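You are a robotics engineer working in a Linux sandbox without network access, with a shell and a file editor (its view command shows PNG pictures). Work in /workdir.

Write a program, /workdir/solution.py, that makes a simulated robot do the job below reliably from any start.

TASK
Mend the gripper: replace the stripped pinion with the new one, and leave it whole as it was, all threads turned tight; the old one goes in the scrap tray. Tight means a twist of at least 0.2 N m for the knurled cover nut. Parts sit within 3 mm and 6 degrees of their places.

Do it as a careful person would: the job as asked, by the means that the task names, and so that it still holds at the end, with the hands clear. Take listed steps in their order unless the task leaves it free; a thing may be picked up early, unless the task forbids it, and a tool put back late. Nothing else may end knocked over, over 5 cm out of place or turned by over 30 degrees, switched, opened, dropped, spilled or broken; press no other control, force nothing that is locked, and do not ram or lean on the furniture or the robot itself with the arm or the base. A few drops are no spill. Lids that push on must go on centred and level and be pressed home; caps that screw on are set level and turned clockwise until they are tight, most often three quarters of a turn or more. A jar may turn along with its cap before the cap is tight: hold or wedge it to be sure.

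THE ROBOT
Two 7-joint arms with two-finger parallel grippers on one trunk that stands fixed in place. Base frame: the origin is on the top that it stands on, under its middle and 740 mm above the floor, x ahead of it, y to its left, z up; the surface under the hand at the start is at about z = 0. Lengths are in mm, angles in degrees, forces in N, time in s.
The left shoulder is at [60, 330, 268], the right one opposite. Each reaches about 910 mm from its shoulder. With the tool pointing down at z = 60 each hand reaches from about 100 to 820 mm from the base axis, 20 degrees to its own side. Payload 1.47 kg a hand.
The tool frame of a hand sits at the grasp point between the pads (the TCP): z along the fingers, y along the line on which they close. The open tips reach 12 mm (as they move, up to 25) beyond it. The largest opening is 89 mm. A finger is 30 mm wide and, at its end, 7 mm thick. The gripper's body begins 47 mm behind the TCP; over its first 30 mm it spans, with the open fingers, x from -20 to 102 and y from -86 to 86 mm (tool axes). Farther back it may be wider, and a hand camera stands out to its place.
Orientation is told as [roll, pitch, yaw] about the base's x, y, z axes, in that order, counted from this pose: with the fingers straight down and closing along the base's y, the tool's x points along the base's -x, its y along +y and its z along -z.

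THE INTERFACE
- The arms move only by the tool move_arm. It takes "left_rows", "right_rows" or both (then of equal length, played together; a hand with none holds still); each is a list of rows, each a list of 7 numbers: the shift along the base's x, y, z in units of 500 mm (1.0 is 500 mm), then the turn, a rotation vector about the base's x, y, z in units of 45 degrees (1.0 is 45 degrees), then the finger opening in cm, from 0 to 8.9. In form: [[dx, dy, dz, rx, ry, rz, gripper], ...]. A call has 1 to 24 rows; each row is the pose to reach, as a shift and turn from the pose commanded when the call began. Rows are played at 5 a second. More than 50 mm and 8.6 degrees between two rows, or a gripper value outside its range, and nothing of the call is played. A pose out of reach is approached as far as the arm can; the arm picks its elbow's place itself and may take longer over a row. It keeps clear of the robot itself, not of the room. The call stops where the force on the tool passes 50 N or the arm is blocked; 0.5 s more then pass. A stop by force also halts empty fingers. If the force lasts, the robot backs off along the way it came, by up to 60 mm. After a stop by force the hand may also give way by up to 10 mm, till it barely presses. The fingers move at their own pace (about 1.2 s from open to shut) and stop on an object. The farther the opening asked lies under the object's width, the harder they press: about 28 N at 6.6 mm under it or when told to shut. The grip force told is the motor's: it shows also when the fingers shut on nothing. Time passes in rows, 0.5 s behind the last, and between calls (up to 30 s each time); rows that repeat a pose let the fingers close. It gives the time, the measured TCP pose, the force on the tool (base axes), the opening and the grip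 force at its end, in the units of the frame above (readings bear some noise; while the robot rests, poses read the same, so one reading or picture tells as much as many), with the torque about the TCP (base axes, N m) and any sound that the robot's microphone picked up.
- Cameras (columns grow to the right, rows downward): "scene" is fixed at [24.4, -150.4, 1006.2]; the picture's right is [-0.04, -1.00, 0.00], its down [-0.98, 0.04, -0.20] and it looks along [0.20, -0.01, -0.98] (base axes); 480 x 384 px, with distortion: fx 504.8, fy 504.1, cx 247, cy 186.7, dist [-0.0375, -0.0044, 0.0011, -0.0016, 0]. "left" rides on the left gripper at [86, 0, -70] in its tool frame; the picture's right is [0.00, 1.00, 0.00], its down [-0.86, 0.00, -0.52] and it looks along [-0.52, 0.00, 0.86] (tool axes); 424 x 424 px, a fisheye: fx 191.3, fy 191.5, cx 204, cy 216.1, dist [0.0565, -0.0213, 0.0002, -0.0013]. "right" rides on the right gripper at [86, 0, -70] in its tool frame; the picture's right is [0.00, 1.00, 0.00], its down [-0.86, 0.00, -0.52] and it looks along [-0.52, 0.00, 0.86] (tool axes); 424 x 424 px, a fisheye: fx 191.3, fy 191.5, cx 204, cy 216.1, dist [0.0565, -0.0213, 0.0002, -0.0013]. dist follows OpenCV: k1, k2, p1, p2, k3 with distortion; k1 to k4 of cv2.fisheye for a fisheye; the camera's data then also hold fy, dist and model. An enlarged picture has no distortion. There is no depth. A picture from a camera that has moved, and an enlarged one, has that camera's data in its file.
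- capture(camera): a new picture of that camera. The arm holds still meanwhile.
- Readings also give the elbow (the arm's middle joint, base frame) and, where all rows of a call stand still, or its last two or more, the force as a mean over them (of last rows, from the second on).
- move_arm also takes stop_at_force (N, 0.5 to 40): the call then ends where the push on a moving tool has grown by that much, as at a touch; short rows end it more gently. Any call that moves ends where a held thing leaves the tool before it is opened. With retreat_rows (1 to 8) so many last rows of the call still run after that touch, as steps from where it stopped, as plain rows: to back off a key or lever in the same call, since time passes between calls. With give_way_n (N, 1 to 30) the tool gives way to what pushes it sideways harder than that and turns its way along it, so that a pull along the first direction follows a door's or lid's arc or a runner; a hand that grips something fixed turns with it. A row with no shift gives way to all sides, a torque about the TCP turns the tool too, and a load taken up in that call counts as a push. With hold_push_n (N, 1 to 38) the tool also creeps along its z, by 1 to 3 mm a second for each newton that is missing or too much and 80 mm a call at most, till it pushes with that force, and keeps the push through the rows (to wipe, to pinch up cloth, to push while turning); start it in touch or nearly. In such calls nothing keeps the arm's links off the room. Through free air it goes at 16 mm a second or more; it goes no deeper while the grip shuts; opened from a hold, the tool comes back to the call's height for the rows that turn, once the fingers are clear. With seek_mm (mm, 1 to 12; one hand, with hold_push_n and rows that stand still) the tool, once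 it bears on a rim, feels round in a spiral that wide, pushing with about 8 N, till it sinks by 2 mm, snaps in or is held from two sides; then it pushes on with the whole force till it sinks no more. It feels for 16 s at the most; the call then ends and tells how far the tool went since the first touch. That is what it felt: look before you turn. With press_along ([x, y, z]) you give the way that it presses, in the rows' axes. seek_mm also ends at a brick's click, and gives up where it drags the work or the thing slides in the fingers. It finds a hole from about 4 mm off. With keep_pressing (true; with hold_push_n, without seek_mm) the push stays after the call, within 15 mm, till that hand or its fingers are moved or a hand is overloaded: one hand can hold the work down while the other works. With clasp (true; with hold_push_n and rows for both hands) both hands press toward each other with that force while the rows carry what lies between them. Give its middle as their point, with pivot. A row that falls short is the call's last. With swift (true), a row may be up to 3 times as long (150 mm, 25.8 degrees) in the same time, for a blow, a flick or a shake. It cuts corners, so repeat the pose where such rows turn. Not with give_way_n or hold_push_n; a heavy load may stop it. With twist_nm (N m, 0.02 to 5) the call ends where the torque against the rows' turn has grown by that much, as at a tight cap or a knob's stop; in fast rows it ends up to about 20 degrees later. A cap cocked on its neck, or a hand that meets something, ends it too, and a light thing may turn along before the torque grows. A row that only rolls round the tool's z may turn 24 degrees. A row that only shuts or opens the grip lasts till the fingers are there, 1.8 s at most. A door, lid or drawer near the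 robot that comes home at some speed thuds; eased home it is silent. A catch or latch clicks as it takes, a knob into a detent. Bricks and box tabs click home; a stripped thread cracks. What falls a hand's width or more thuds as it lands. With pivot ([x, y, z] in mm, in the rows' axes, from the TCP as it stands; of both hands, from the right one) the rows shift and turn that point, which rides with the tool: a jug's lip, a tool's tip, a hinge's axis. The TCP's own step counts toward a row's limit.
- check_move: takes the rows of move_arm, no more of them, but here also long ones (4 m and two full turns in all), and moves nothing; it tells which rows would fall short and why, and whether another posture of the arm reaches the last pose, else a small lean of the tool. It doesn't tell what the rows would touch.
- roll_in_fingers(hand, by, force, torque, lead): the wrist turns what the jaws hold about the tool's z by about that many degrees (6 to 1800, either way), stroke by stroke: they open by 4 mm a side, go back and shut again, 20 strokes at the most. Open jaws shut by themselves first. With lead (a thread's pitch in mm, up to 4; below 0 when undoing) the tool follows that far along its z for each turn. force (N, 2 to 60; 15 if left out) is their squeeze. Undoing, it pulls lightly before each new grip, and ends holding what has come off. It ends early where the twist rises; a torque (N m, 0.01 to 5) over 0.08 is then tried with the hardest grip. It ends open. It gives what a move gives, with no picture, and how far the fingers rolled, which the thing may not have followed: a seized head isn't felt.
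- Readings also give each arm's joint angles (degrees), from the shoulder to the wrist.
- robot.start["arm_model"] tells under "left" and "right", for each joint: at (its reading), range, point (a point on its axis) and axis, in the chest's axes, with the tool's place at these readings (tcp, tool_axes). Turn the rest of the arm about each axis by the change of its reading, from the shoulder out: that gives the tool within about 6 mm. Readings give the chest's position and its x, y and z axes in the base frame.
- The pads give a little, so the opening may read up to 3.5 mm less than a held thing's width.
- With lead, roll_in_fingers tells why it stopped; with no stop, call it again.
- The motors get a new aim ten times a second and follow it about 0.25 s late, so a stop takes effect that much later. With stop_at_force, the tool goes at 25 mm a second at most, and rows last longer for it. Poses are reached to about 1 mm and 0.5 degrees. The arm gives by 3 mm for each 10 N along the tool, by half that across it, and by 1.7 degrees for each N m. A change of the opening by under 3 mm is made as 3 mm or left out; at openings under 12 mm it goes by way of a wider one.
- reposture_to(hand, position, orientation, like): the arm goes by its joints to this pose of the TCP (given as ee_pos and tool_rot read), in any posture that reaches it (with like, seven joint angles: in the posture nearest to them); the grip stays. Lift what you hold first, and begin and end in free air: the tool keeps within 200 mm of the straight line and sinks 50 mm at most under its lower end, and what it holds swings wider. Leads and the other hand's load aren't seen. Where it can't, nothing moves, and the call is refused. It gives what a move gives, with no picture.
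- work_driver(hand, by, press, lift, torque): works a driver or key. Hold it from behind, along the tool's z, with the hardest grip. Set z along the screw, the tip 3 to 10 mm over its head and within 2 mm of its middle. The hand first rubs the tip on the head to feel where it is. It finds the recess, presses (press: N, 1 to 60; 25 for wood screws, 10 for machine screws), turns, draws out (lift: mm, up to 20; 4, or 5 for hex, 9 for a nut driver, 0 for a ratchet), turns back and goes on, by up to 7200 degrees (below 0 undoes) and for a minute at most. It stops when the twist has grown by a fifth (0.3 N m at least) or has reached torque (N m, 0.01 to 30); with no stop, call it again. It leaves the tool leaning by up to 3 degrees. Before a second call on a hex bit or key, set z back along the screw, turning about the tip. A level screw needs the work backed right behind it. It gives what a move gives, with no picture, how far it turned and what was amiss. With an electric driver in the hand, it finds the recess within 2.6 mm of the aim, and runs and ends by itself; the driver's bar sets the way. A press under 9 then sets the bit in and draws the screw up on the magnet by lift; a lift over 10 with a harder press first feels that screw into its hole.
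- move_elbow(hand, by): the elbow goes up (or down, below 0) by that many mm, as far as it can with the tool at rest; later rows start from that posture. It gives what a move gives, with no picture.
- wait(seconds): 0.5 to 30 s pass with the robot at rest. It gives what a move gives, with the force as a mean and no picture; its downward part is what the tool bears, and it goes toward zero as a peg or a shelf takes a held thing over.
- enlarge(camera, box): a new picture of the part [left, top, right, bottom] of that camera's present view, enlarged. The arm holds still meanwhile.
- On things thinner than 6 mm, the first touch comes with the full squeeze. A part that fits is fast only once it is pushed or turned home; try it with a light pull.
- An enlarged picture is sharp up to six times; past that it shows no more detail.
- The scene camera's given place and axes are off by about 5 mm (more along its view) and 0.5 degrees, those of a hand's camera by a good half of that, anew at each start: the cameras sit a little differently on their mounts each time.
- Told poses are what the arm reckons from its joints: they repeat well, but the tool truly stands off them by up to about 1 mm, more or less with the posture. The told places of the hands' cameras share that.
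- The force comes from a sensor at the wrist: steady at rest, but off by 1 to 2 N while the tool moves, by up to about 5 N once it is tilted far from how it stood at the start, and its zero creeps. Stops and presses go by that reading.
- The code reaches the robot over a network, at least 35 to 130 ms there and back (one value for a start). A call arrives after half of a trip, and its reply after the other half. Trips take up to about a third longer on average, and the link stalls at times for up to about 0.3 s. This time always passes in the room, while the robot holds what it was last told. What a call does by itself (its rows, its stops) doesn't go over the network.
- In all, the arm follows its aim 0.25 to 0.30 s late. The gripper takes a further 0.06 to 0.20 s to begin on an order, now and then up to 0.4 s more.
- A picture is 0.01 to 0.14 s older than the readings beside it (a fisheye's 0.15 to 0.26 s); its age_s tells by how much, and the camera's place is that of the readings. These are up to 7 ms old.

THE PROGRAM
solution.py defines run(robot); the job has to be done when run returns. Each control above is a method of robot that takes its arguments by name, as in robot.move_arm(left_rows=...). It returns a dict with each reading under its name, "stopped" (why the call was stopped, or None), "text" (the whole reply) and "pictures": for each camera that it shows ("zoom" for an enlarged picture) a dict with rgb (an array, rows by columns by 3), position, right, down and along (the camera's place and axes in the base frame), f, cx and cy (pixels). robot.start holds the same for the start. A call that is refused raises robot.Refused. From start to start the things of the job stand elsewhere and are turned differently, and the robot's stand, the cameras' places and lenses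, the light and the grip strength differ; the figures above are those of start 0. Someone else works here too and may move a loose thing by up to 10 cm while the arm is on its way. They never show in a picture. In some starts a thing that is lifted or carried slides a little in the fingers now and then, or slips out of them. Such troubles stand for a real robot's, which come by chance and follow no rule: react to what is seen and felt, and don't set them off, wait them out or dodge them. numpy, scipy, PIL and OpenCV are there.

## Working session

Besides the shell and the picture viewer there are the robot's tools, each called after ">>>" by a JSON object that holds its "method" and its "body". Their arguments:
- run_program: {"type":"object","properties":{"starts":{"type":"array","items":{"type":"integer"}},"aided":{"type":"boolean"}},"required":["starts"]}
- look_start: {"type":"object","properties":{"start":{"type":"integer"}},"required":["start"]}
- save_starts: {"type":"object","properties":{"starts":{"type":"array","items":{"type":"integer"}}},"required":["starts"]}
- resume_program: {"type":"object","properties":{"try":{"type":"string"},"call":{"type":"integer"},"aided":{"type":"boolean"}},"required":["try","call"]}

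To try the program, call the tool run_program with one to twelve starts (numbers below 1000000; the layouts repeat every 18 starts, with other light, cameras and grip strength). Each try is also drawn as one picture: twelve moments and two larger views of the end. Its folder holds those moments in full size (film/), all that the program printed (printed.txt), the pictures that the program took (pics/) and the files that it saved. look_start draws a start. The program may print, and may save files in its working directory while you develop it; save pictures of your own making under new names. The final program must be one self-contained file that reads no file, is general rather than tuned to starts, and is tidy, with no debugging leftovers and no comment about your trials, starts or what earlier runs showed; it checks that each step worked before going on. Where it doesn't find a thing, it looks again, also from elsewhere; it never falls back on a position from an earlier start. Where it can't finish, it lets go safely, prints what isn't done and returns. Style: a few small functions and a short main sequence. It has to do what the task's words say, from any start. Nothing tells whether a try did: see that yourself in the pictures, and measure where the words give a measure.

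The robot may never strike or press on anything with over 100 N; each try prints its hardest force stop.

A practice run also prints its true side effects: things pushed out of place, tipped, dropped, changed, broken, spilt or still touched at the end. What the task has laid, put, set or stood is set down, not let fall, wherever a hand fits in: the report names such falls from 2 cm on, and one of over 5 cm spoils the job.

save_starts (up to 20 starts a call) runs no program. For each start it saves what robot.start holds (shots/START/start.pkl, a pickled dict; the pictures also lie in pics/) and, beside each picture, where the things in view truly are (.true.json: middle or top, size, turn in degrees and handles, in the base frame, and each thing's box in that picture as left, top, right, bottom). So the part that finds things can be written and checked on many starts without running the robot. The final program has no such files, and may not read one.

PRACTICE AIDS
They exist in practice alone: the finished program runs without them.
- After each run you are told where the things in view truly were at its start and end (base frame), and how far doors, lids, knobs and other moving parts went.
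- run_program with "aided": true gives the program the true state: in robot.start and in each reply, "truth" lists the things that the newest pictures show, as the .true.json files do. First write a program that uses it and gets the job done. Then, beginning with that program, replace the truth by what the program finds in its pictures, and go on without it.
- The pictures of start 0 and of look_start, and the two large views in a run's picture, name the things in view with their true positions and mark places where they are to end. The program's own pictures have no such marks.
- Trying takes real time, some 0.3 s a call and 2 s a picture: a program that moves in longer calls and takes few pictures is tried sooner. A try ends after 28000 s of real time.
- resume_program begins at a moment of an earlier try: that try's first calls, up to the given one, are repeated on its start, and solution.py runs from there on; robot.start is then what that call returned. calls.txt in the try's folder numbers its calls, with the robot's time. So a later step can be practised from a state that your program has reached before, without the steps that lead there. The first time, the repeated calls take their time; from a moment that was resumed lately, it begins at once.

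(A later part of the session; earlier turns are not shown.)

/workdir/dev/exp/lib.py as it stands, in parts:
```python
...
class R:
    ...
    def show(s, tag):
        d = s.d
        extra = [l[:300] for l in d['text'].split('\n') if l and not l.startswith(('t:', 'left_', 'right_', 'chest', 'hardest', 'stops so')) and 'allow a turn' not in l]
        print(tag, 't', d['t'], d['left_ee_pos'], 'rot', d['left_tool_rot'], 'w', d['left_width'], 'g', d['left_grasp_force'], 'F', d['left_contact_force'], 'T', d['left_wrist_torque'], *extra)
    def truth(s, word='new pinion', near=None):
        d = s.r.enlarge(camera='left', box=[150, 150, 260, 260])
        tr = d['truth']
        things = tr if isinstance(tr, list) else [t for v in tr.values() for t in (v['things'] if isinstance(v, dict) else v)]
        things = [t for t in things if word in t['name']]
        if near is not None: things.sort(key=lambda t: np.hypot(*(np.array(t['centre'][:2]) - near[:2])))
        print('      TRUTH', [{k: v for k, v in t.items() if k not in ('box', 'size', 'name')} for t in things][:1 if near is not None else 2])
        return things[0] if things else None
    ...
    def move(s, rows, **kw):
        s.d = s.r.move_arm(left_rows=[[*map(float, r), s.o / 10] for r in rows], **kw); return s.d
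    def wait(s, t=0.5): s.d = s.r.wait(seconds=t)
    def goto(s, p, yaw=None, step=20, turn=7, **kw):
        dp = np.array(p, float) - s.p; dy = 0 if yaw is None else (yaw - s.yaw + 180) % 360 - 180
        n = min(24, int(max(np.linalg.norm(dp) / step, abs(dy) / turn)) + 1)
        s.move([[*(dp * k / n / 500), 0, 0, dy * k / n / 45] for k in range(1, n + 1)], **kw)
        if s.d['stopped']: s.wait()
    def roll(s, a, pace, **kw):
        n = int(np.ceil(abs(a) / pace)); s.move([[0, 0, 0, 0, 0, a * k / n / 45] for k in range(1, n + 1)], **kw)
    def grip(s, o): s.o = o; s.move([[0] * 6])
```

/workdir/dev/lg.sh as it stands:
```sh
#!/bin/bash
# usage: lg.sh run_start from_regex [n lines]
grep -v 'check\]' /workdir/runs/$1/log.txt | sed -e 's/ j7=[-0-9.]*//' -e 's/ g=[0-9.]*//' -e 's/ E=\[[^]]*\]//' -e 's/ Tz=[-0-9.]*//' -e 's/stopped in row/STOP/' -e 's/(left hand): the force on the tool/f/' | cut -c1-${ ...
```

```bash
cd /workdir; for s in 0 1 7 8 11 15; do echo "== $s"; grep -n "SLIPPED" -B3 -A4 runs/027_start$s/log.txt | grep -v 'check\]' | sed -e 's/ j7=[-0-9.]*//' -e 's/ E=\[[^]]*\]//' -e 's/ J=\[[^]]*\]//' -e 's/ Tz=[-0-9.]*//' | cut -c1-190; done
```

```text
== 0
142-  [228 l n19 o0 ] t=279.5 [284.4, 181.2, 198.5] r=[-0.2, -0.3, 135.4] w=25.9 g=27.6 F=[0.1, -0.1, -1.1]
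143-  [230 l n3 o0 ] t=280.7 [285.2, 181.5, 142.6] r=[0.2, 0.1, 134.8] w=25.9 g=28.4 F=[0.0, 0.1, -1.1]
144-  [233 l n4 o0 ] t=283.1 [285.5, 180.2, 72.3] r=[-0.1, -0.1, 134.9] w=0.0 g=16.8 F=[0.7, -0.2, 0.2] heard: thud stopped in row 4 (left hand): the held thing left the tool; the commanded 
145:SLIPPED cover [285.5 180.2  72.3 134.9]
146-  [234 l n1 o36 ] t=284.5 [285.7, 179.9, 72.5] r=[-0.1, -0.1, 134.8] w=35.9 g=0.1 F=[0.3, 0.0, -0.4]
147-  [237 l n11 o36 ] t=287.4 [285.4, 180.1, 200.1] r=[-0.1, -0.1, 134.8] w=35.9 g=0.1 F=[0.0, 0.0, -0.6]
148-  [239 l n1 o36 ] t=288.3 [285.4, 180.1, 200.1] r=[-0.1, -0.1, 134.8] w=35.9 g=0.0 F=[0.0, 0.0, -0.6]
149-FIT fit013 cover guess [285.5 180.2  20. ] 134.79 -> [283.69 181.19  20.  ] 135.17 score 0.81 TRUE [284.0, 180.0] top 20.0 yaw -45.0 tilt 0
--
156-  [252 l n6 o0 {'stop_at_force': 8}] t=301.2 [283.2, 181.0, 38.7] r=[-0.1, -0.2, 135.3] w=25.9 g=28.0 F=[0.4, 0.3, -1.3]
157-  [253 l n6 o0 {'stop_at_force': 12}] t=303.0 [283.2, 181.6, 62.1] r=[-0.1, -0.2, 135.3] w=25.9 g=27.5 F=[0.4, 0.1, -1.3]
158-  [256 l n19 o0 ] t=305.7 [317.7, 120.8, 142.1] r=[0.2, -0.3, 87.9] w=0.0 g=13.3 F=[0.4, 0.2, -0.4] heard: thud stopped in row 11 (left hand): the held thing left the tool; the commanded
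159:SLIPPED cover [317.7 120.8 142.1  87.9]
160-  [257 l n1 o36 ] t=307.1 [317.7, 120.8, 141.8] r=[0.2, -0.3, 87.9] w=35.9 g=0.1 F=[0.5, 0.3, -0.5]
161-  [260 l n10 o36 ] t=309.9 [317.5, 121.1, 200.4] r=[-0.2, 0.1, 87.9] w=35.9 g=0.0 F=[0.4, 0.1, -0.6]
162-  [262 l n1 o36 ] t=310.7 [317.4, 121.1, 200.3] r=[0.3, 0.2, 87.4] w=35.9 g=0.0 F=[0.3, 0.0, -0.4]
163-FIT fit015 cover guess [317.7 120.8  20. ] 87.62 -> [307.91 137.37  20.  ] 96.14 score 0.33 TRUE [308.0, 140.0] top 20.0 yaw -79.0 tilt 0
== 1
209-  [342 l n6 o0 {'stop_at_force': 8}] t=404.9 [261.0, -201.6, 44.1] r=[0.0, 0.0, 111.4] w=15.9 g=27.5 F=[0.0, 0.0, 0.4]
210-  [343 l n7 o0 {'stop_at_force': 12}] t=406.9 [261.3, -201.6, 71.1] r=[0.0, 0.0, 111.4] w=15.9 g=27.7 F=[0.2, -0.1, 0.1]
211-  [346 l n18 o0 ] t=410.9 [303.4, -54.8, 200.4] r=[0.1, 0.3, 102.5] w=0.0 g=22.6 F=[0.3, 0.0, 0.7] heard: thud stopped in row 16 (left hand): the held thing left the tool; the commanded 
212:SLIPPED new pinion [303.4 -54.8 200.4 102.5]
213-  [347 l n1 o26 ] t=412.1 [303.1, -54.5, 200.2] r=[0.1, 0.3, 102.5] w=26.0 g=0.0 F=[0.3, -0.1, 0.5]
214-  [350 l n9 o26 ] t=414.9 [303.5, -61.5, 199.6] r=[0.0, 0.1, 87.5] w=26.0 g=0.1 F=[0.4, 0.1, 0.7]
215-  [352 l n1 o26 ] t=415.8 [302.6, -60.9, 200.8] r=[0.0, 0.1, 87.5] w=26.0 g=0.1 F=[0.3, 0.0, 0.3]
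216-FIT fit022 new pinion guess [303.4 -54.8  26. ] 94.93 -> [318.09 -41.4   26.  ] 97.7 score 0.09 TRUE [332.0, -392.0] top 26.0 yaw 120.0 tilt 0
== 7
140-  [224 l n6 o0 {'stop_at_force': 8}] t=278.0 [254.5, -30.0, 120.2] r=[-0.1, 0.2, 90.2] w=26.0 g=27.8 F=[0.0, 0.1, -1.4]
141-  [225 l n6 o0 {'stop_at_force': 12}] t=279.8 [254.7, -29.3, 142.5] r=[-0.2, -0.3, 90.2] w=26.0 g=28.0 F=[-0.4, 0.0, -1.1]
142-  [228 l n19 o0 ] t=281.9 [291.2, 15.9, 200.6] r=[0.2, -0.5, 100.5] w=0.0 g=19.0 F=[-0.1, 0.1, -0.3] stopped in row 6 (left hand): the held thing left the tool; the commanded pose is now
143:SLIPPED cover [291.2  15.9 200.6 100.5]
144-  [229 l n1 o36 ] t=283.4 [291.3, 16.1, 200.5] r=[0.2, -0.5, 100.5] w=36.0 g=0.1 F=[0.0, 0.0, -0.2]
145-  [232 l n24 o36 ] t=288.9 [291.4, 15.6, 199.6] r=[0.1, -0.5, -86.8] w=36.0 g=0.0 F=[-0.3, -0.1, -0.5]
146-  [233 l n1 o0 ] t=290.0 [291.6, 15.7, 199.6] r=[0.3, 0.1, -87.0] w=36.0 g=0.0 F=[0.0, -0.1, 0.2]
147-  [235 l n1 o36 ] t=290.9 [290.4, 15.6, 199.7] r=[-0.3, 0.0, -79.5] w=36.0 g=0.1 F=[-0.2, -0.1, -0.2]
== 8
375-  [536 l n1 o0 ] t=572.0 [94.4, -168.1, 29.8] r=[0.0, 0.1, 102.5] w=25.9 g=28.3 F=[0.7, -0.2, -0.3]
376-  [537 l n6 o0 {'stop_at_force': 8}] t=573.8 [94.9, -168.4, 37.0] r=[0.0, 0.1, 102.5] w=25.9 g=27.8 F=[0.6, -0.1, -0.8]
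377-  [538 l n3 o0 {'stop_at_force': 12}] t=575.1 [94.5, -168.3, 48.3] r=[0.2, -0.3, 102.5] w=0.0 g=10.5 F=[0.6, -0.1, 0.0] stopped in row 3 (left hand): the held thing left the tool; the co
378:SLIPPED nut [  94.5 -168.3   48.3  102.5]
379-  [539 l n1 o36 ] t=576.5 [94.5, -168.2, 48.2] r=[0.2, -0.3, 102.5] w=36.0 g=0.1 F=[0.6, 0.1, -0.1]
== 11
== 15
247-  [382 l n5 o0 ] t=490.4 [207.0, -30.2, 119.4] r=[-1.1, 0.3, 145.6] w=25.9 g=28.1 F=[-1.6, 7.1, 7.8]
248-  [383 l n6 o0 {'stop_at_force': 8}] t=492.2 [207.4, -30.1, 119.3] r=[-0.2, -0.4, 145.4] w=25.9 g=28.0 F=[2.6, 0.9, -6.8]
249-  [384 l n3 o0 ] t=493.6 [207.0, -32.7, 146.6] r=[0.5, 0.6, 145.4] w=0.0 g=21.2 F=[0.0, -0.2, 0.7] stopped in row 3 (left hand): the held thing left the tool; the commanded pose is now t
250:SLIPPED nut [207.  -32.7 146.6 145.4]
251-  [385 l n1 o36 ] t=495.1 [207.1, -32.7, 146.6] r=[0.5, 0.5, 145.4] w=36.0 g=0.1 F=[0.3, -0.4, 0.3]
252-  [388 l n10 o36 ] t=498.2 [208.0, -30.5, 199.9] r=[0.7, 0.5, -179.9] w=36.0 g=0.0 F=[0.1, -0.4, 0.4]
253-  [390 l n1 o36 ] t=499.2 [208.7, -29.4, 200.1] r=[-0.3, 0.2, 179.5] w=36.0 g=0.0 F=[-0.3, -0.7, 0.1]
254-FIT fit028 nut guess [208.16 -29.87 107.  ] 89.9 -> [207.77 -30.25 107.  ] 89.43 score 0.75 TRUE [208.0, -30.0] top 107.0 yaw 179.0 tilt 0
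```

```bash
cd /workdir; dev/lg.sh 027_start15 'STEP fit_nuts' 70 230; echo; grep -n "STEP fit_new" -A25 runs/027_start14/log.txt | cut -c1-330
```

```text
==== STEP fit_nuts
  [351 l n9 o36 ] t=440.2 [115.0, -148.9, 200.2] r=[-0.1, 0.0, 93.2] w=36.0 F=[0.0, -0.6, 0.3] J=[64, 4, 20, 117, -2, 59, -2]
  [352 l n1 o0 ] t=441.4 [115.3, -148.8, 200.3] r=[0.0, 0.0, 93.2] w=36.0 F=[0.1, -0.9, 0.4] J=[76, 4, 8, 117, -1, 59, -3]
  [354 l n1 o36 ] t=442.5 [115.3, -148.7, 200.2] r=[0.0, 0.0, 92.7] w=36.0 F=[-0.1, -0.7, 0.3] J=[76, 4, 8, 117, -1, 59, -3]
FIT fit025 nut guess [ 115.52 -149.13   15.  ] 107.87 -> [ 116.06 -148.82   15.  ] 107.37 score 0.63 TRUE [116.0, -149.0] top 15.0 yaw 117.0 tilt 0
  [359 l n11 o36 ] t=447.2 [116.5, -149.4, 79.9] r=[0.0, 0.0, 92.7] w=36.0 F=[0.0, -0.5, 0.3] J=[81, 15, 2, 125, -1, 40, -3]
  [361 l n1 o36 ] t=448.2 [115.5, -149.1, 78.4] r=[0.0, 0.0, 92.2] w=36.0 F=[0.0, -0.6, 0.3] J=[81, 15, 3, 125, -1, 40, -4]
FIT fit026 nut guess [ 116.06 -148.82   15.  ] 107.37 -> [ 115.6  -148.97   15.  ] 114.15 score 0.6 TRUE [116.0, -149.0] top 15.0 yaw 117.0 tilt 0
  [364 l n1 o36 ] t=450.4 [115.5, -148.5, 59.8] r=[0.0, 0.0, 92.2] w=36.0 F=[-0.1, -0.6, 0.5] J=[81, 17, 3, 126, -1, 37, -3]
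  [365 l n8 o36 {'stop_at_force': 6}] t=452.7 [115.7, -148.7, 29.5] r=[0.0, -0.1, 92.7] w=36.0 F=[0.1, -0.4, 0.4] J=[81, 21, 3, 126, -2, 33, -3]
  [366 l n1 o0 ] t=454.4 [115.7, -148.8, 29.7] r=[0.0, 0.0, 92.7] w=25.9 F=[0.1, -0.4, 0.4] J=[81, 21, 3, 126, -2, 33, -3]
  [367 l n6 o0 {'stop_at_force': 8}] t=456.2 [115.5, -149.0, 36.4] r=[0.0, 0.0, 92.7] w=25.9 F=[-0.2, -0.7, -0.2] J=[80, 20, 3, 126, -2, 34, -3]
  [368 l n3 o0 {'stop_at_force': 12}] t=457.5 [114.9, -149.1, 47.4] r=[0.0, 0.0, 92.7] w=25.9 F=[-0.3, -0.6, -0.2] J=[80, 19, 3, 126, -2, 36, -3]
  [371 l n20 o0 ] t=462.6 [209.0, -29.7, 140.3] r=[0.1, 0.0, 179.1] w=25.9 F=[-0.1, -0.8, -0.1] J=[69, -8, -1, 141, 0, 47, 67]
  [373 l n1 o0 ] t=463.6 [207.2, -29.7, 140.8] r=[0.0, 0.0, 179.5] w=25.9 F=[0.0, -0.6, -0.5] J=[69, -8, -1, 142, 0, 47, 67]
FIT fit027 nut guess [207.37 -29.7  126.1 ] 179.95 -> [208.16 -30.16 127.61] 179.95 score 0.56 TRUE [208.0, -30.0] top 127.0 yaw -156.0 tilt 0
HOLD [ -0.17   0.   -14.7 ] 0.45 -> [ -0.66   0.13 -13.89] 0.45
  [376 l n1 o0 ] t=465.9 [208.4, -29.7, 131.6] r=[0.1, 0.0, 179.5] w=25.9 F=[0.0, -0.6, -0.1] J=[68, -7, -1, 142, 0, 45, 67]
  [377 l n1 o0 ] t=466.8 [206.7, -29.9, 127.3] r=[0.1, 0.0, 179.5] w=25.9 F=[0.0, -0.7, 0.0] J=[69, -7, -1, 142, 0, 44, 67]
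  [378 l n10 o0 {'stop_at_force': 5}] t=469.1 [206.8, -30.4, 121.4] r=[-0.3, 0.2, 179.5] w=25.9 F=[-0.1, -0.6, 0.7] J=[68, -6, 0, 142, 0, 43, 68] STOP 8 f changed by as much as was asked; the commanded pose now lies on the row's l
TOUCH nut off [-0.7  -0.66  0.51  0.05]
  [380 l n2 o0 {'seek_mm': 4}] t=487.5 [207.2, -30.6, 120.1] r=[-1.0, 0.3, -179.7] w=25.9 F=[-0.8, 6.4, 7.8] J=[67, -5, 1, 142, -1, 44, 69] the left tool went since the first touch: [0.2, -0.3, -1.4]
SEEK nut off [-0.3  -0.86 -0.89  0.85]
  [382 l n5 o0 ] t=490.4 [207.0, -30.2, 119.4] r=[-1.1, 0.3, 145.6] w=25.9 F=[-1.6, 7.1, 7.8] J=[67, -5, 1, 142, -1, 43, 35]
  [383 l n6 o0 {'stop_at_force': 8}] t=492.2 [207.4, -30.1, 119.3] r=[-0.2, -0.4, 145.4] w=25.9 F=[2.6, 0.9, -6.8] J=[67, -5, 0, 142, 0, 43, 33]
  [384 l n3 o0 ] t=493.6 [207.0, -32.7, 146.6] r=[0.5, 0.6, 145.4] w=0.0 F=[0.0, -0.2, 0.7] J=[67, -9, 1, 141, 0, 47, 33] STOP 3 (left hand): the held thing left the tool; the commanded pose is now the measured one
SLIPPED nut [207.  -32.7 146.6 145.4]
  [385 l n1 o36 ] t=495.1 [207.1, -32.7, 146.6] r=[0.5, 0.5, 145.4] w=36.0 F=[0.3, -0.4, 0.3] J=[67, -9, 1, 141, 0, 47, 33]
  [388 l n10 o36 ] t=498.2 [208.0, -30.5, 199.9] r=[0.7, 0.5, -179.9] w=36.0 F=[0.1, -0.4, 0.4] J=[62, -14, 6, 137, 2, 57, 67]
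  [390 l n1 o36 ] t=499.2 [208.7, -29.4, 200.1] r=[-0.3, 0.2, 179.5] w=36.0 F=[-0.3, -0.7, 0.1] J=[62, -14, 6, 136, 1, 58, 66]
FIT fit028 nut guess [208.16 -29.87 107.  ] 89.9 -> [207.77 -30.25 107.  ] 89.43 score 0.75 TRUE [208.0, -30.0] top 107.0 yaw 179.0 tilt 0
  [395 l n9 o36 ] t=503.5 [207.4, -30.4, 172.3] r=[0.2, 0.0, 179.5] w=36.0 F=[0.0, -0.5, 0.4] J=[61, -12, 6, 139, 2, 52, 66]
  [397 l n1 o36 ] t=504.5 [207.7, -30.4, 171.2] r=[0.2, 0.0, 179.5] w=36.0 F=[0.0, -0.3, 0.5] J=[61, -11, 6, 139, 2, 52, 66]
FIT fit029 nut guess [207.77 -30.25 107.  ] 89.43 -> [207.65 -30.28 107.  ] 85.21 score 0.63 TRUE [208.0, -30.0] top 107.0 yaw 179.0 tilt 0
  [400 l n1 o36 ] t=506.7 [207.7, -29.4, 150.9] r=[-0.6, -0.3, 179.5] w=36.0 F=[-0.2, -0.6, 0.4] J=[61, -9, 6, 140, 1, 50, 66]
  [401 l n8 o36 {'stop_at_force': 6}] t=509.0 [207.7, -31.0, 121.8] r=[0.2, -0.1, 179.5] w=36.0 F=[-0.2, -0.6, 0.4] J=[61, -6, 7, 143, 1, 43, 66]
  [402 l n1 o0 ] t=510.5 [207.7, -30.5, 121.8] r=[0.1, -0.1, 179.5] w=25.9 F=[0.0, 1.6, 0.7] J=[61, -6, 7, 143, 1, 43, 66]
  [403 l n6 o0 {'stop_at_force': 8}] t=512.1 [207.7, -30.3, 121.8] r=[0.1, 0.0, 179.5] w=25.9 F=[0.4, 0.4, 0.3] J=[61, -6, 7, 143, 1, 43, 66] STOP 5 f changed by as much as was asked; the commanded pose now lies on the row's line,
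  [405 l n1 o0 {'stop_at_force': 12}] t=514.1 [207.6, -30.4, 121.8] r=[0.1, 0.2, 179.6] w=25.9 F=[1.4, 1.8, 0.8] J=[61, -6, 7, 143, 1, 43, 67]
  [406 l n1 o36 ] t=515.4 [208.2, -31.5, 121.7] r=[0.1, 0.3, 179.6] w=36.0 F=[-0.1, -0.7, 0.5] J=[61, -6, 7, 143, 1, 43, 67]
  [409 l n10 o36 ] t=518.6 [207.5, -29.6, 199.5] r=[-0.1, 0.1, -177.6] w=36.0 F=[-0.1, -0.6, 0.5] J=[60, -14, 8, 136, 2, 58, 68]
  [411 l n1 o36 ] t=519.6 [207.0, -30.7, 201.0] r=[-0.1, 0.1, -177.1] w=36.0 F=[-0.1, -0.3, 0.5] J=[60, -14, 8, 136, 2, 58, 69]
FIT fit030 nut guess [207.65 -30.28 107.  ] 85.21 -> [207.83 -30.19 107.  ] 85.39 score 0.62 TRUE [208.0, -30.0] top 107.0 yaw 179.0 tilt 0
  [416 l n9 o36 ] t=523.9 [207.4, -30.6, 171.3] r=[0.2, 0.1, -177.1] w=36.0 F=[-0.2, -0.5, 0.5] J=[59, -11, 8, 139, 2, 52, 69]
  [418 l n1 o36 ] t=524.9 [208.2, -29.5, 171.2] r=[-0.1, -0.4, -177.1] w=36.0 F=[-0.1, -0.5, 0.2] J=[59, -11, 8, 139, 2, 53, 68]
FIT fit031 nut guess [207.83 -30.19 107.  ] 85.39 -> [208.2  -30.23 107.  ] 83.52 score 0.65 TRUE [208.0, -30.0] top 107.0 yaw 179.0 tilt 0
  [421 l n1 o36 ] t=527.2 [208.5, -30.4, 152.1] r=[0.2, 0.1, -177.2] w=36.0 F=[-0.1, -0.6, 0.4] J=[59, -10, 8, 140, 2, 49, 69]
  [422 l n8 o36 {'stop_at_force': 6}] t=529.5 [207.8, -30.2, 121.0] r=[0.2, 0.1, -177.1] w=36.0 F=[0.0, -0.7, 0.5] J=[59, -6, 9, 143, 1, 43, 70]
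  [423 l n1 o0 ] t=531.0 [207.8, -30.5, 121.1] r=[-0.2, 0.4, -177.1] w=25.9 F=[0.0, -1.4, 0.4] J=[59, -6, 9, 143, 1, 43, 70]
  [424 l n6 o0 {'stop_at_force': 8}] t=532.5 [208.0, -30.5, 121.1] r=[-0.2, -0.3, -177.1] w=25.9 F=[0.2, -1.3, 0.7] J=[59, -6, 9, 142, 2, 44, 69] STOP 4 f changed by as much as was asked; the commanded pose now lies on the row's l
  [426 l n1 o0 {'stop_at_force': 12}] t=534.5 [207.9, -30.5, 121.1] r=[-0.1, 0.0, -177.1] w=25.9 F=[0.1, -1.1, 0.3] J=[59, -6, 9, 142, 1, 43, 70]
  [429 l n24 o0 ] t=535.8 [207.0, -29.7, 131.9] r=[-0.7, -0.2, -177.1] w=0.0 F=[-0.7, 0.8, -0.8] J=[58, -7, 10, 141, 2, 46, 70] STOP 2 f passed its limit at 50 N (the readings are from after the stop); the commanded pose is now th
Traceback (most recent call last):
  File "solution.py", line 1184, in run
    steps[0](bench)
    ~~~~~~~~^^^^^^^
  File "solution.py", line 1153, in fit_nuts
    if not all([fit_nut(bench, nut) for nut in bench.nuts]):
                ~~~~~~~^^^^^^^^^^^^
  File "solution.py", line 1113, in fit_nut
    carry(bench, hand, nut, to_stud)
    ~~~~~^^^^^^^^^^^^^^^^^^^^^^^^^^^
  File "solution.py", line 903, in carry
    take(bench, hand, part)
    ~~~~^^^^^^^^^^^^^^^^^^^
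  File "solution.py", line 886, in take
    for guess in guesses(bench, hand, part):
                 ~~~~~~~^^^^^^^^^^^^^^^^^^^
  File "solution.py", line 837, in guesses
    for pic in chain(overviews(bench, hand, centre), overviews(bench, hand, bench.gearbox.place)):

182:==== STEP fit_new_pinion
183-  [288 check] left hand would fall short: row 9, 10, 11, 12 (row 9: the arm would meet the other arm; short by 17.0 mm and 4.0 degrees; no clear posture reaches the last pose from here; it does with the tool turned
184-  [289 check] left hand would fall short: row 9, 10, 11, 12 (row 9: the arm would meet the other arm; short by 17.0 mm and 2.0 degrees; no clear posture reaches the last pose from here; it does with the tool turned
185-  [290 check] left hand would fall short: row 10, 11, 12 (row 10: the arm would meet the other arm; short by 14.0 mm and 1.0 degrees; no clear posture reaches the last pose from here; it does with the tool turned b
186-  [291 check] left hand would fall short: row 12 (row 12: the arm would meet the other arm; short by 53.0 mm and 0.0 degrees; no clear posture reaches the last pose from here; it does with the tool turned by [-20.0
187-  [292 check] left hand would fall short: row 12 (row 12: the arm would meet the other arm; short by 53.0 mm and 0.0 degrees; no clear posture reaches the last pose from here; it does with the tool turned by [-20.0
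188-  [293 check] left hand would fall short: row 12 (row 12: the arm would meet the other arm; short by 53.0 mm and 0.0 degrees; no clear posture reaches the last pose from here; it does with the tool turned by [-20.0
189-  [294 check] left hand would fall short: row 9, 10, 11, 12 (row 9: the arm would meet the other arm; short by 17.0 mm and 4.0 degrees; no clear posture reaches the last pose from here; it does with the tool turned
190-  [295 check] left hand would fall short: row 9, 10, 11, 12 (row 9: the arm would meet the other arm; short by 14.0 mm and 1.0 degrees; no clear posture reaches the last pose from here; it does with the tool turned
191-  [296 check] left hand would fall short: row 10, 11, 12 (row 10: the arm would meet the other arm; short by 14.0 mm and 1.0 degrees; no clear posture reaches the last pose from here; it does with the tool turned b
192-  [297 check] left hand would fall short: row 12 (row 12: the arm would meet the other arm; short by 53.0 mm and 0.0 degrees; no clear posture reaches the last pose from here; it does with the tool turned by [-29.0
193-  [298 check] left hand would fall short: row 12 (row 12: the arm would meet the other arm; short by 53.0 mm and 0.0 degrees; no clear posture reaches the last pose from here; it does with the tool turned by [-29.0
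194-  [299 check] left hand would fall short: row 12 (row 12: the arm would meet the other arm; short by 53.0 mm and 0.0 degrees; no clear posture reaches the last pose from here; it does with the tool turned by [-29.0
195-  [300 check] left hand would fall short: row 9, 10, 11, 12 (row 9: the arm would meet the other arm; short by 17.0 mm and 5.0 degrees; no clear posture reaches the last pose from here; it does with the tool turned
196-  [301 check] left hand would fall short: row 10, 11, 12 (row 10: the arm would meet the other arm; short by 50.0 mm and 5.0 degrees; no clear posture reaches the last pose from here; it does with the tool turned b
197-  [302 check] left hand would fall short: row 10, 11, 12 (row 10: the arm would meet the other arm; short by 14.0 mm and 1.0 degrees; no clear posture reaches the last pose from here; it does with the tool turned b
198-  [303 check] left hand would fall short: row 12 (row 12: the arm would meet the other arm; short by 53.0 mm and 0.0 degrees; no clear posture reaches the last pose from here; it does with the tool turned by [-28.0
199-  [304 check] left hand would fall short: row 12 (row 12: the arm would meet the other arm; short by 53.0 mm and 0.0 degrees; no clear posture reaches the last pose from here; it does with the tool turned by [-28.0
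200-  [305 check] left hand would fall short: row 12 (row 12: the arm would meet the other arm; short by 53.0 mm and 0.0 degrees; no clear posture reaches the last pose from here; it does with the tool turned by [-28.0
201-  [306 check] left hand would fall short: row 9, 10, 11, 12 (row 9: the arm would meet the other arm; short by 11.0 mm and 3.0 degrees; no clear posture reaches the last pose from here; it does with the tool turned
202-  [307 check] left hand would fall short: row 10, 11, 12 (row 10: the arm would meet the other arm; short by 47.0 mm and 4.0 degrees; no clear posture reaches the last pose from here; it does with the tool turned b
203-  [308 check] left hand would fall short: row 10, 11, 12 (row 10: the arm would meet the other arm; short by 14.0 mm and 1.0 degrees; no clear posture reaches the last pose from here; it does with the tool turned b
204-  [309 check] left hand would fall short: row 12 (row 12: the arm would meet the other arm; short by 51.0 mm and 0.0 degrees; no clear posture reaches the last pose from here; it does with the tool turned by [-27.0
205-  [310 check] left hand would fall short: row 12 (row 12: the arm would meet the other arm; short by 51.0 mm and 0.0 degrees; no clear posture reaches the last pose from here; it does with the tool turned by [-27.0
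206-  [311 check] left hand would fall short: row 12 (row 12: the arm would meet the other arm; short by 51.0 mm and 0.0 degrees; no clear posture reaches the last pose from here; it does with the tool turned by [-27.0
207-  [312 check] left hand would fall short: row 10, 11, 12 (row 10: the arm would meet the other arm; short by 47.0 mm and 15.0 degrees; no clear posture reaches the last pose from here; it does with the tool turned 
```

```bash
cd /workdir; python3 -c "import mujoco" 2>&1 | tail -1; ls runs/027_start7 runs/027_start7/pics | head -90 | tr '\n' ' '; ls runs/027_start12/pics | grep -v json | tr '\n' ' '; cat dev/mont.py; cat dev/exp/lib.py
```

```text
runs/027_start7: calls.txt film film.png fit001.jpg fit001.pkl fit002.jpg fit002.pkl fit003.jpg fit003.pkl fit004.jpg fit004.pkl fit005.jpg fit005.pkl fit006.jpg fit006.pkl fit007.jpg fit007.pkl fit008.jpg fit008.pkl fit009.jpg fit009.pkl fit010.jpg fit010.pkl fit011.jpg fit011.pkl fit012.jpg fit012.pkl fit013.jpg fit013.pkl log.txt pics printed.txt solution.py wide0010.pkl wide0116.pkl wide0198.pkl wide0249.pkl wide0256.pkl wide0269.pkl wide0277.pkl wide0285.pkl wide0292.pkl wide0299.pkl wide0315.pkl wide0325.pkl wide0332.pkl  runs/027_start7/pics: 000_left.json 000_left.png 000_right.json 000_right.png 000_scene.json 000_scene.png 011_left.json 011_left.png 021_zoom.json 021_zoom.png 029_zoom.json 029_zoom.png 037_zoom.json 037_zoom.png 046_zoom.json 046_zoom.png 055_zoom.json 055_zoom.png 063_zoom.json 063_zoom.png 137_left.json 137_left.png 145_zoom.json 145_zoom.png 153_zoom.json 153_zoom.png 160_zoom.json 160_zoom.png 229_left.json 229_left.png 237_zoom.json 237_zoom.png 245_zoom.json 245_zoom.png 253_zoom.json 253_zoom.png 273_zoom.json 273_zoom.png 284_left.json 284_left.png 291_left.json 000_left.png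 000_right.png 000_scene.png 013_left.png 023_zoom.png 031_zoom.png 040_zoom.png 048_zoom.png 058_zoom.png 066_zoom.png 140_left.png 148_zoom.png 157_zoom.png 164_zoom.png 231_left.png 238_zoom.png 246_zoom.png 253_zoom.png 266_left.png 274_zoom.png 282_zoom.png 289_zoom.png 302_left.png 310_zoom.png 317_zoom.png 324_zoom.png 337_zoom.png 348_zoom.png 356_zoom.png 363_zoom.png 377_zoom.png 386_zoom.png 394_zoom.png 401_zoom.png 413_zoom.png 420_left.png 428_zoom.png 436_zoom.png 448_zoom.png 536_zoom.png 546_zoom.png 553_zoom.png 565_zoom.png 652_zoom.png 661_left.png import sys, cv2, numpy as np
def mont(out, files, cols=3, size=None, rot=False):
    ims=[]
    for f in files:
        im=cv2.imread(f) if isinstance(f,str) else f
        if rot: im=cv2.rotate(im,cv2.ROTATE_180)
        if size: im=cv2.resize(im,(int(size*im.shape[1]/im.shape[0]),size),interpolation=cv2.INTER_CUBIC)
        im=np.ascontiguousarray(im)
        if isinstance(f,str): cv2.putText(im,f.split('/')[-1][:-4],(3,14),0,0.5,(0,255,255),1)
        ims.append(im)
    h=max(i.shape[0] for i in ims); w=max(i.shape[1] for i in ims)
    rows=(len(ims)+cols-1)//cols
    M=np.zeros((rows*h,cols*w,3),np.uint8)
    for k,im in enumerate(ims): M[k//cols*h:k//cols*h+im.shape[0],k%cols*w:k%cols*w+im.shape[1]]=im
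    cv2.imwrite(out,M)
if __name__=='__main__':
    mont(sys.argv[1], sys.argv[4:], int(sys.argv[2]), int(sys.argv[3]) or None)
import numpy as np
class R:
    def __init__(s, robot, o=0.0):
        s.r, s.d, s.o = robot, robot.start, o
    def show(s, tag):
        d = s.d
        extra = [l[:300] for l in d['text'].split('\n') if l and not l.startswith(('t:', 'left_', 'right_', 'chest', 'hardest', 'stops so')) and 'allow a turn' not in l]
        print(tag, 't', d['t'], d['left_ee_pos'], 'rot', d['left_tool_rot'], 'w', d['left_width'], 'g', d['left_grasp_force'], 'F', d['left_contact_force'], 'T', d['left_wrist_torque'], *extra)
    def truth(s, word='new pinion', near=None):
        d = s.r.enlarge(camera='left', box=[150, 150, 260, 260])
        tr = d['truth']
        things = tr if isinstance(tr, list) else [t for v in tr.values() for t in (v['things'] if isinstance(v, dict) else v)]
        things = [t for t in things if word in t['name']]
        if near is not None: things.sort(key=lambda t: np.hypot(*(np.array(t['centre'][:2]) - near[:2])))
        print('      TRUTH', [{k: v for k, v in t.items() if k not in ('box', 'size', 'name')} for t in things][:1 if near is not None else 2])
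        return things[0] if things else None
    @property
    def p(s): return np.array(s.d['left_ee_pos'])
    @property
    def yaw(s): return s.d['left_tool_rot'][2]
    def move(s, rows, **kw):
        s.d = s.r.move_arm(left_rows=[[*map(float, r), s.o / 10] for r in rows], **kw); return s.d
    def wait(s, t=0.5): s.d = s.r.wait(seconds=t)
    def goto(s, p, yaw=None, step=20, turn=7, **kw):
        dp = np.array(p, float) - s.p; dy = 0 if yaw is None else (yaw - s.yaw + 180) % 360 - 180
        n = min(24, int(max(np.linalg.norm(dp) / step, abs(dy) / turn)) + 1)
        s.move([[*(dp * k / n / 500), 0, 0, dy * k / n / 45] for k in range(1, n + 1)], **kw)
        if s.d['stopped']: s.wait()
    def roll(s, a, pace, **kw):
        n = int(np.ceil(abs(a) / pace)); s.move([[0, 0, 0, 0, 0, a * k / n / 45] for k in range(1, n + 1)], **kw)
    def grip(s, o): s.o = o; s.move([[0] * 6])
```

View /workdir/runs/027_start7/film.png

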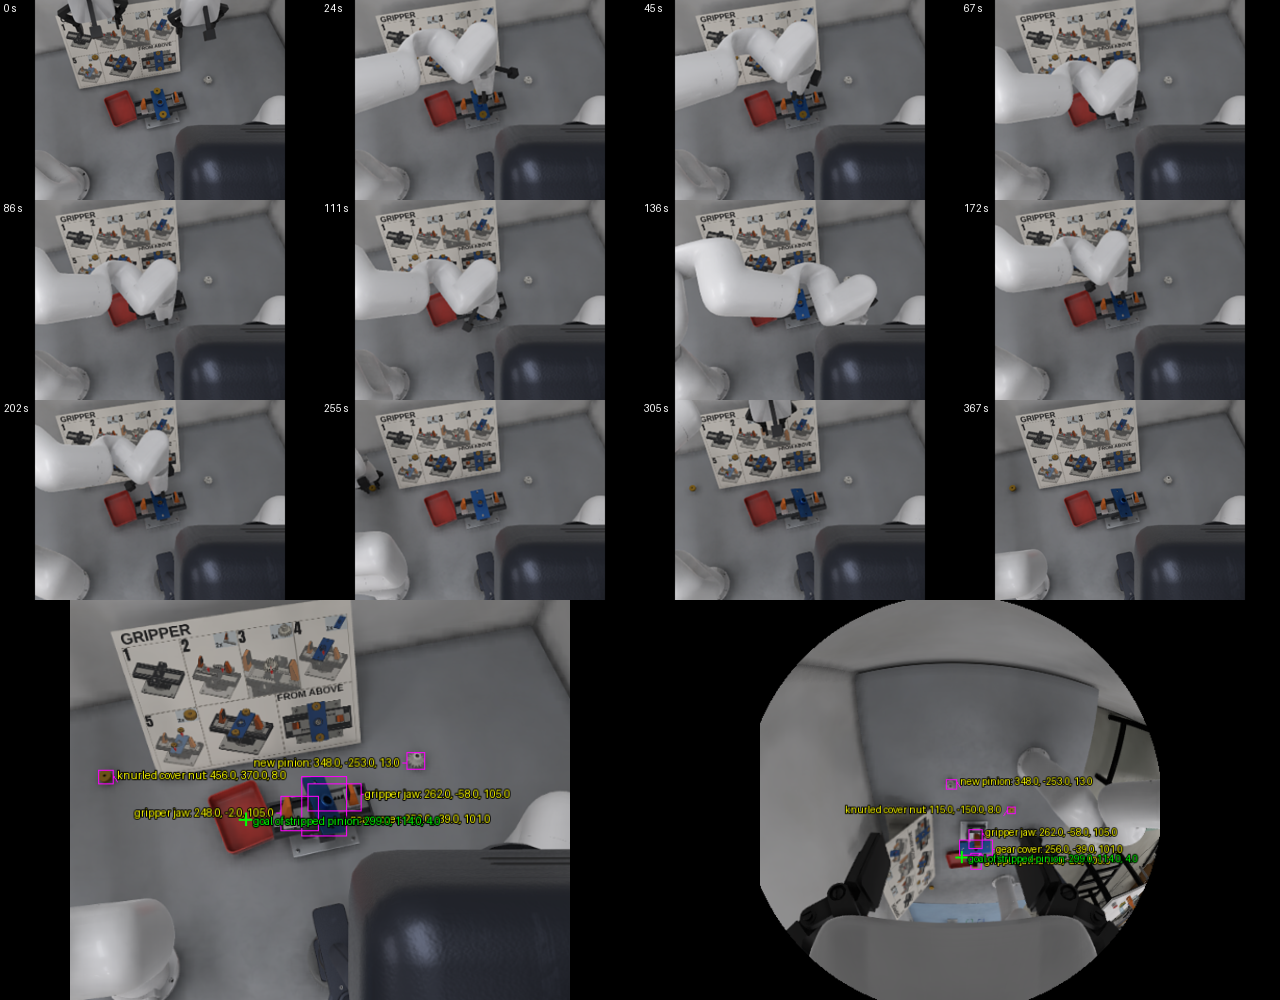

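```bash
cd /workdir; python3 dev/mont.py /tmp/m.png 3 420 runs/027_start7/pics/273_zoom.png runs/027_start7/pics/284_left.png runs/027_start12/pics/282_zoom.png runs/027_start12/pics/324_zoom.png runs/027_start12/pics/348_zoom.png runs/027_start12/pics/377_zoom.png runs/027_start12/pics/386_zoom.png runs/027_start12/pics/302_left.png runs/027_start12/pics/013_left.png
```

```text
(no output)
```

View /tmp/m.png

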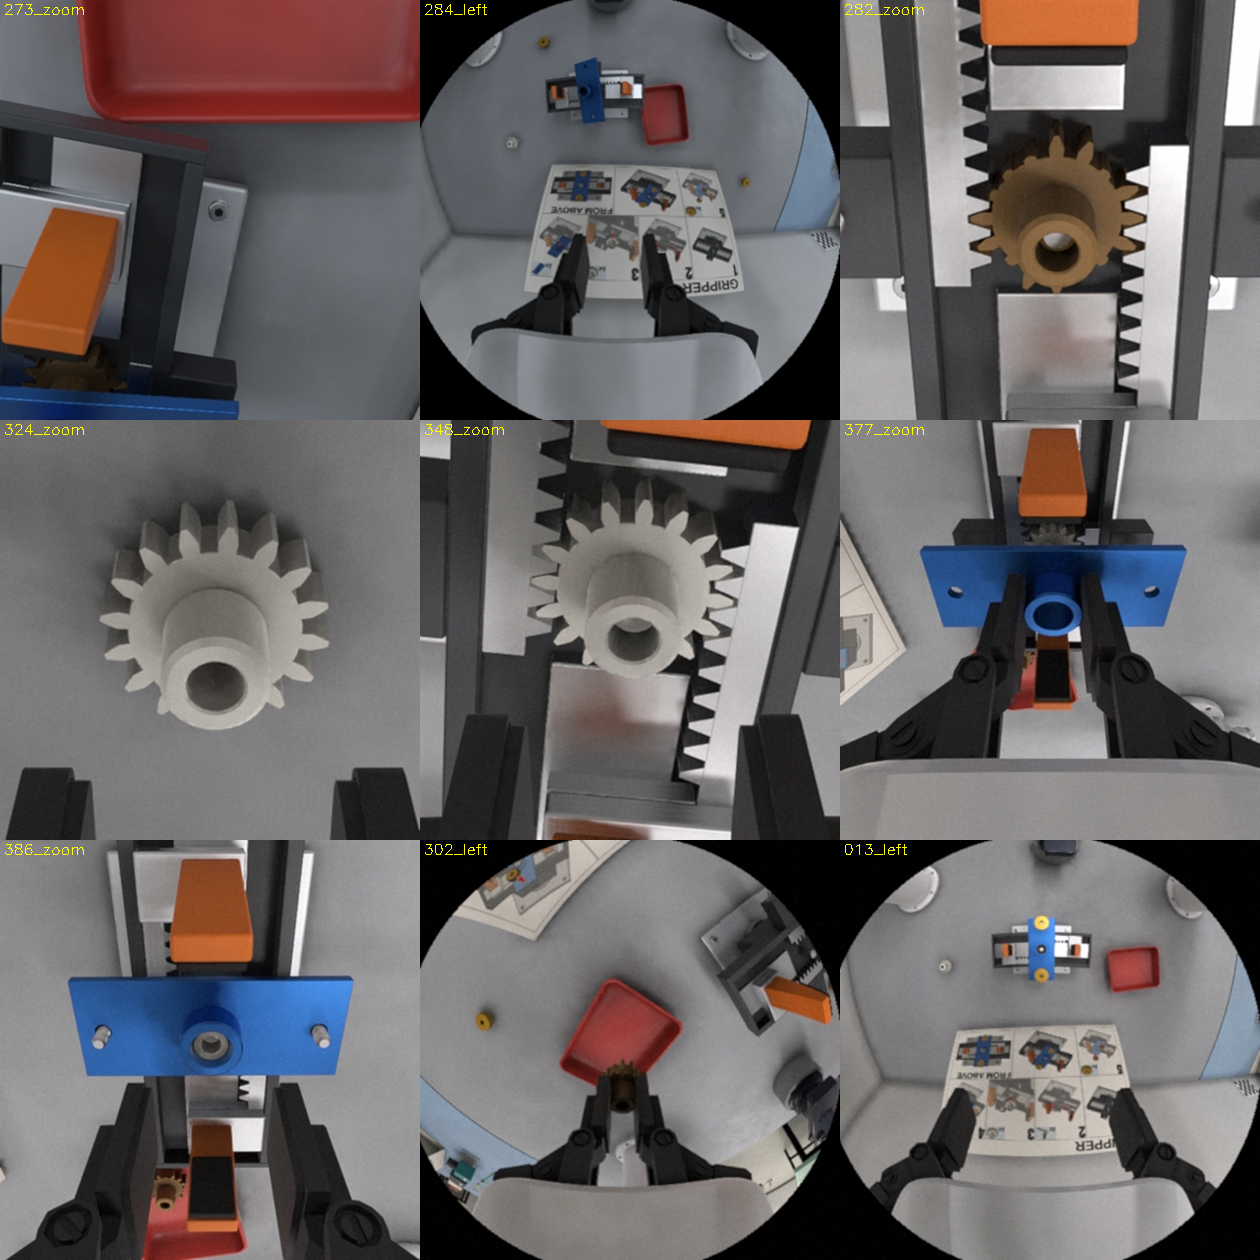

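```bash
cd /workdir; for r in 025_start0 025_start1 025_start7 025_start8; do grep "^FIT" runs/$r/log.txt | grep -v "tilt 0$" | grep -v "TRUE -" | cut -c1-170 | sed "s/^/$r /" | head -8; done; grep -c . runs/025_start8/log.txt
```

```text
025_start0 FIT fit032 nut guess [ 258.44 -179.54  126.4 ] 0.35 -> [ 259.7  -179.75  124.93] 0.35 score 0.53 TRUE [257.0, -180.0] top 127.0 yaw 67.0 tilt 1
025_start0 FIT fit033 nut guess [ 258.14 -179.37  107.  ] 0.35 -> [ 262.1  -175.72   98.29] -0.22 score 0.02 TRUE [132.0, -100.0] top 15.0 yaw 135.0 tilt 180
025_start0 FIT fit034 nut guess [ 257.7  -179.78  108.13] 0.35 -> [ 251.4  -171.31  108.13] -0.58 score 0.12 TRUE [132.0, -100.0] top 15.0 yaw 135.0 tilt 180
025_start0 FIT fit035 nut guess [ 130.14 -100.29   15.  ] 90.0 -> [131.38 -99.28  15.  ] 89.96 score 0.46 TRUE [132.0, -100.0] top 15.0 yaw 135.0 tilt 180
025_start0 FIT fit036 nut guess [131.38 -99.28  15.  ] 89.96 -> [ 132.34 -100.96   15.  ] 89.92 score 0.28 TRUE [132.0, -100.0] top 15.0 yaw 135.0 tilt 180
025_start1 FIT fit028 cover guess [304.94  19.87 131.8 ] 90.05 -> [308.51  15.3  131.24] 90.54 score 0.34 TRUE [305.0, 19.0] top 125.0 yaw -90.0 tilt 1
025_start1 FIT fit044 nut guess [257.6   19.89 107.  ] -179.76 -> [266.74  19.46 115.04] -179.22 score 0.06 TRUE [269.0, 26.0] top 115.0 yaw 146.0 tilt 48
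025_start1 FIT fit045 nut guess [257.77  19.52 108.65] -179.76 -> [273.5   26.21 108.65] 176.73 score 0.27 TRUE [269.0, 26.0] top 115.0 yaw 146.0 tilt 48
025_start7 FIT fit031 nut guess [207.79 -29.93 107.  ] -0.04 -> [207.82 -34.08 103.68] -0.46 score 0.04 TRUE [76.0, -34.0] top 15.0 yaw -162.0 tilt 180
025_start7 FIT fit032 nut guess [208.15 -30.43 108.7 ] -0.04 -> [198.83 -29.07 108.7 ] -0.54 score 0.19 TRUE [76.0, -34.0] top 15.0 yaw -162.0 tilt 180
025_start7 FIT fit033 nut guess [ 72.79 -35.87  15.  ] 180.0 -> [ 75.74 -35.88  15.  ] -179.5 score 0.43 TRUE [76.0, -34.0] top 15.0 yaw -162.0 tilt 180
025_start7 FIT fit034 nut guess [ 75.74 -35.88  15.  ] -179.5 -> [ 75.37 -33.79  15.  ] 174.12 score 0.34 TRUE [76.0, -34.0] top 15.0 yaw -162.0 tilt 180
025_start7 FIT fit043 nut guess [ 72.79 -35.87  15.  ] 180.0 -> [ 75.66 -34.11  15.  ] -179.55 score 0.38 TRUE [76.0, -34.0] top 15.0 yaw -162.0 tilt 180
025_start7 FIT fit044 nut guess [ 75.66 -34.11  15.  ] -179.55 -> [ 75.88 -35.88  15.  ] -178.88 score 0.33 TRUE [76.0, -34.0] top 15.0 yaw -162.0 tilt 180
025_start7 FIT fit045 nut guess [ 73.79 -35.87  15.  ] 180.0 -> [ 75.85 -36.03  15.  ] -179.98 score 0.4 TRUE [76.0, -34.0] top 15.0 yaw -162.0 tilt 180
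025_start7 FIT fit046 nut guess [ 75.85 -36.03  15.  ] -179.98 -> [ 75.54 -33.82  15.  ] 174.99 score 0.34 TRUE [76.0, -34.0] top 15.0 yaw -162.0 tilt 180
025_start8 FIT fit010 nut guess [283.  -48.4  15. ] -100.8 -> [285.45 -47.23  15.  ] -100.37 score 0.11 TRUE [235.0, -68.0] top 98.0 yaw -177.0 tilt 157
025_start8 FIT fit016 cover guess [352.3  62.5  20. ] 99.72 -> [362.1   74.97  20.  ] 111.72 score 0.07 TRUE [308.0, 52.0] top 116.0 yaw -81.0 tilt 71
025_start8 FIT fit017 cover guess [286.92  45.68  20.  ] 98.13 -> [273.3   29.04  20.  ] 93.08 score 0.11 TRUE [308.0, 52.0] top 116.0 yaw -81.0 tilt 71
025_start8 FIT fit018 cover guess [304.1   42.42  20.  ] 180.0 -> [289.45  55.66  20.  ] -178.68 score 0.17 TRUE [308.0, 52.0] top 116.0 yaw -81.0 tilt 71
025_start8 FIT fit019 cover guess [303.63  68.3   20.  ] 14.04 -> [292.46  53.67  20.  ] 10.01 score 0.14 TRUE [308.0, 52.0] top 116.0 yaw -81.0 tilt 71
025_start8 FIT fit020 cover guess [303.86  96.74  20.  ] 36.87 -> [297.75  80.44  20.  ] 31.05 score 0.03 TRUE [308.0, 52.0] top 116.0 yaw -81.0 tilt 71
227
```

```bash
cd /workdir; sed -n 478,484p runs/025_start0/calls.txt | cut -c1-150; grep -n "fit036" -B3 -A3 runs/025_start0/log.txt | cut -c1-220; cat dev/exp/lib.py - > solution.py <<'EOF'

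def run(robot):
    r = R(robot, 36); r.show('start')
    n = r.truth('cover nut', r.p)
    c = np.array(n['centre'], float)
    r.goto([c[0], c[1], 60]); r.goto([c[0], c[1], 29], step=6); r.goto([c[0], c[1], 29]); r.grip(0); r.show('gripped')
    r.goto([c[0], c[1], 160], step=25); r.goto([258, -180, 150], step=25); r.goto([258, -180, 135]); r.goto([258, -180, 130]); r.show('over')
    r.truth('cover nut', r.p)
    r.goto([258, -180, 110], step=1.2, stop_at_force=5); r.show('touch'); r.truth('cover nut', r.p)
    r.move([[0] * 6] * 2, hold_push_n=5, seek_mm=4); r.show('seek'); r.wait(); r.truth('cover nut', r.p)
    r.roll(-90, 7); r.show('turned'); r.truth('cover nut', r.p)
    r.goto(r.p + [0, 0, 9], step=1.2, stop_at_force=8); r.show('pull'); r.truth('cover nut', r.p)
EOF
```

```text
478 536.0 s check_move
479 538.8 s move_arm
480 538.9 s check_move
481 539.7 s move_arm
482 540.7 s wait
483 540.8 s enlarge
484 541.1 s check_move
298-FIT fit035 nut guess [ 130.14 -100.29   15.  ] 90.0 -> [131.38 -99.28  15.  ] 89.96 score 0.46 TRUE [132.0, -100.0] top 15.0 yaw 135.0 tilt 180
299-  [479 l n11 o36 ] t=538.8 [131.4, -99.1, 80.0] r=[0.0, -0.4, 97.4] w=35.6 g=0.0 F=[0.3, 0.6, -0.7] Tz=-0.01 J=[79, 8, 2, 135, 0, 38, -2] j7=-1.7 E=[76, 241, 552]
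300-  [481 l n1 o36 ] t=539.7 [131.5, -98.8, 79.1] r=[0.0, 0.1, 97.4] w=35.6 g=0.0 F=[0.5, 0.8, -0.7] Tz=0.0 J=[79, 7, 2, 135, 0, 37, -2] j7=-1.9 E=[76, 242, 552]
301:FIT fit036 nut guess [131.38 -99.28  15.  ] 89.96 -> [ 132.34 -100.96   15.  ] 89.92 score 0.28 TRUE [132.0, -100.0] top 15.0 yaw 135.0 tilt 180
302-  [486 l n19 o36 ] t=545.5 [425.0, 203.2, 199.9] r=[0.1, 0.5, 75.3] w=35.6 g=0.0 F=[0.3, 0.4, -0.6] Tz=-0.01 J=[53, -17, -32, 136, -10, 58, -78] j7=-77.7 E=[57, 379, 562]
303-  [487 l n1 o0 ] t=547.0 [425.0, 203.3, 199.9] r=[0.0, 0.1, 75.3] w=35.6 g=0.1 F=[0.5, 0.7, -0.5] Tz=-0.01 J=[19, -14, 0, 136, 0, 58, -86] j7=-85.6 E=[41, 336, 565]
304-  [489 l n1 o36 ] t=547.8 [425.0, 203.3, 199.8] r=[0.0, 0.0, 74.8] w=35.6 g=0.0 F=[0.5, 0.7, -0.5] Tz=0.0 J=[19, -14, 0, 136, 0, 58, -86] j7=-86.1 E=[41, 337, 565]
```

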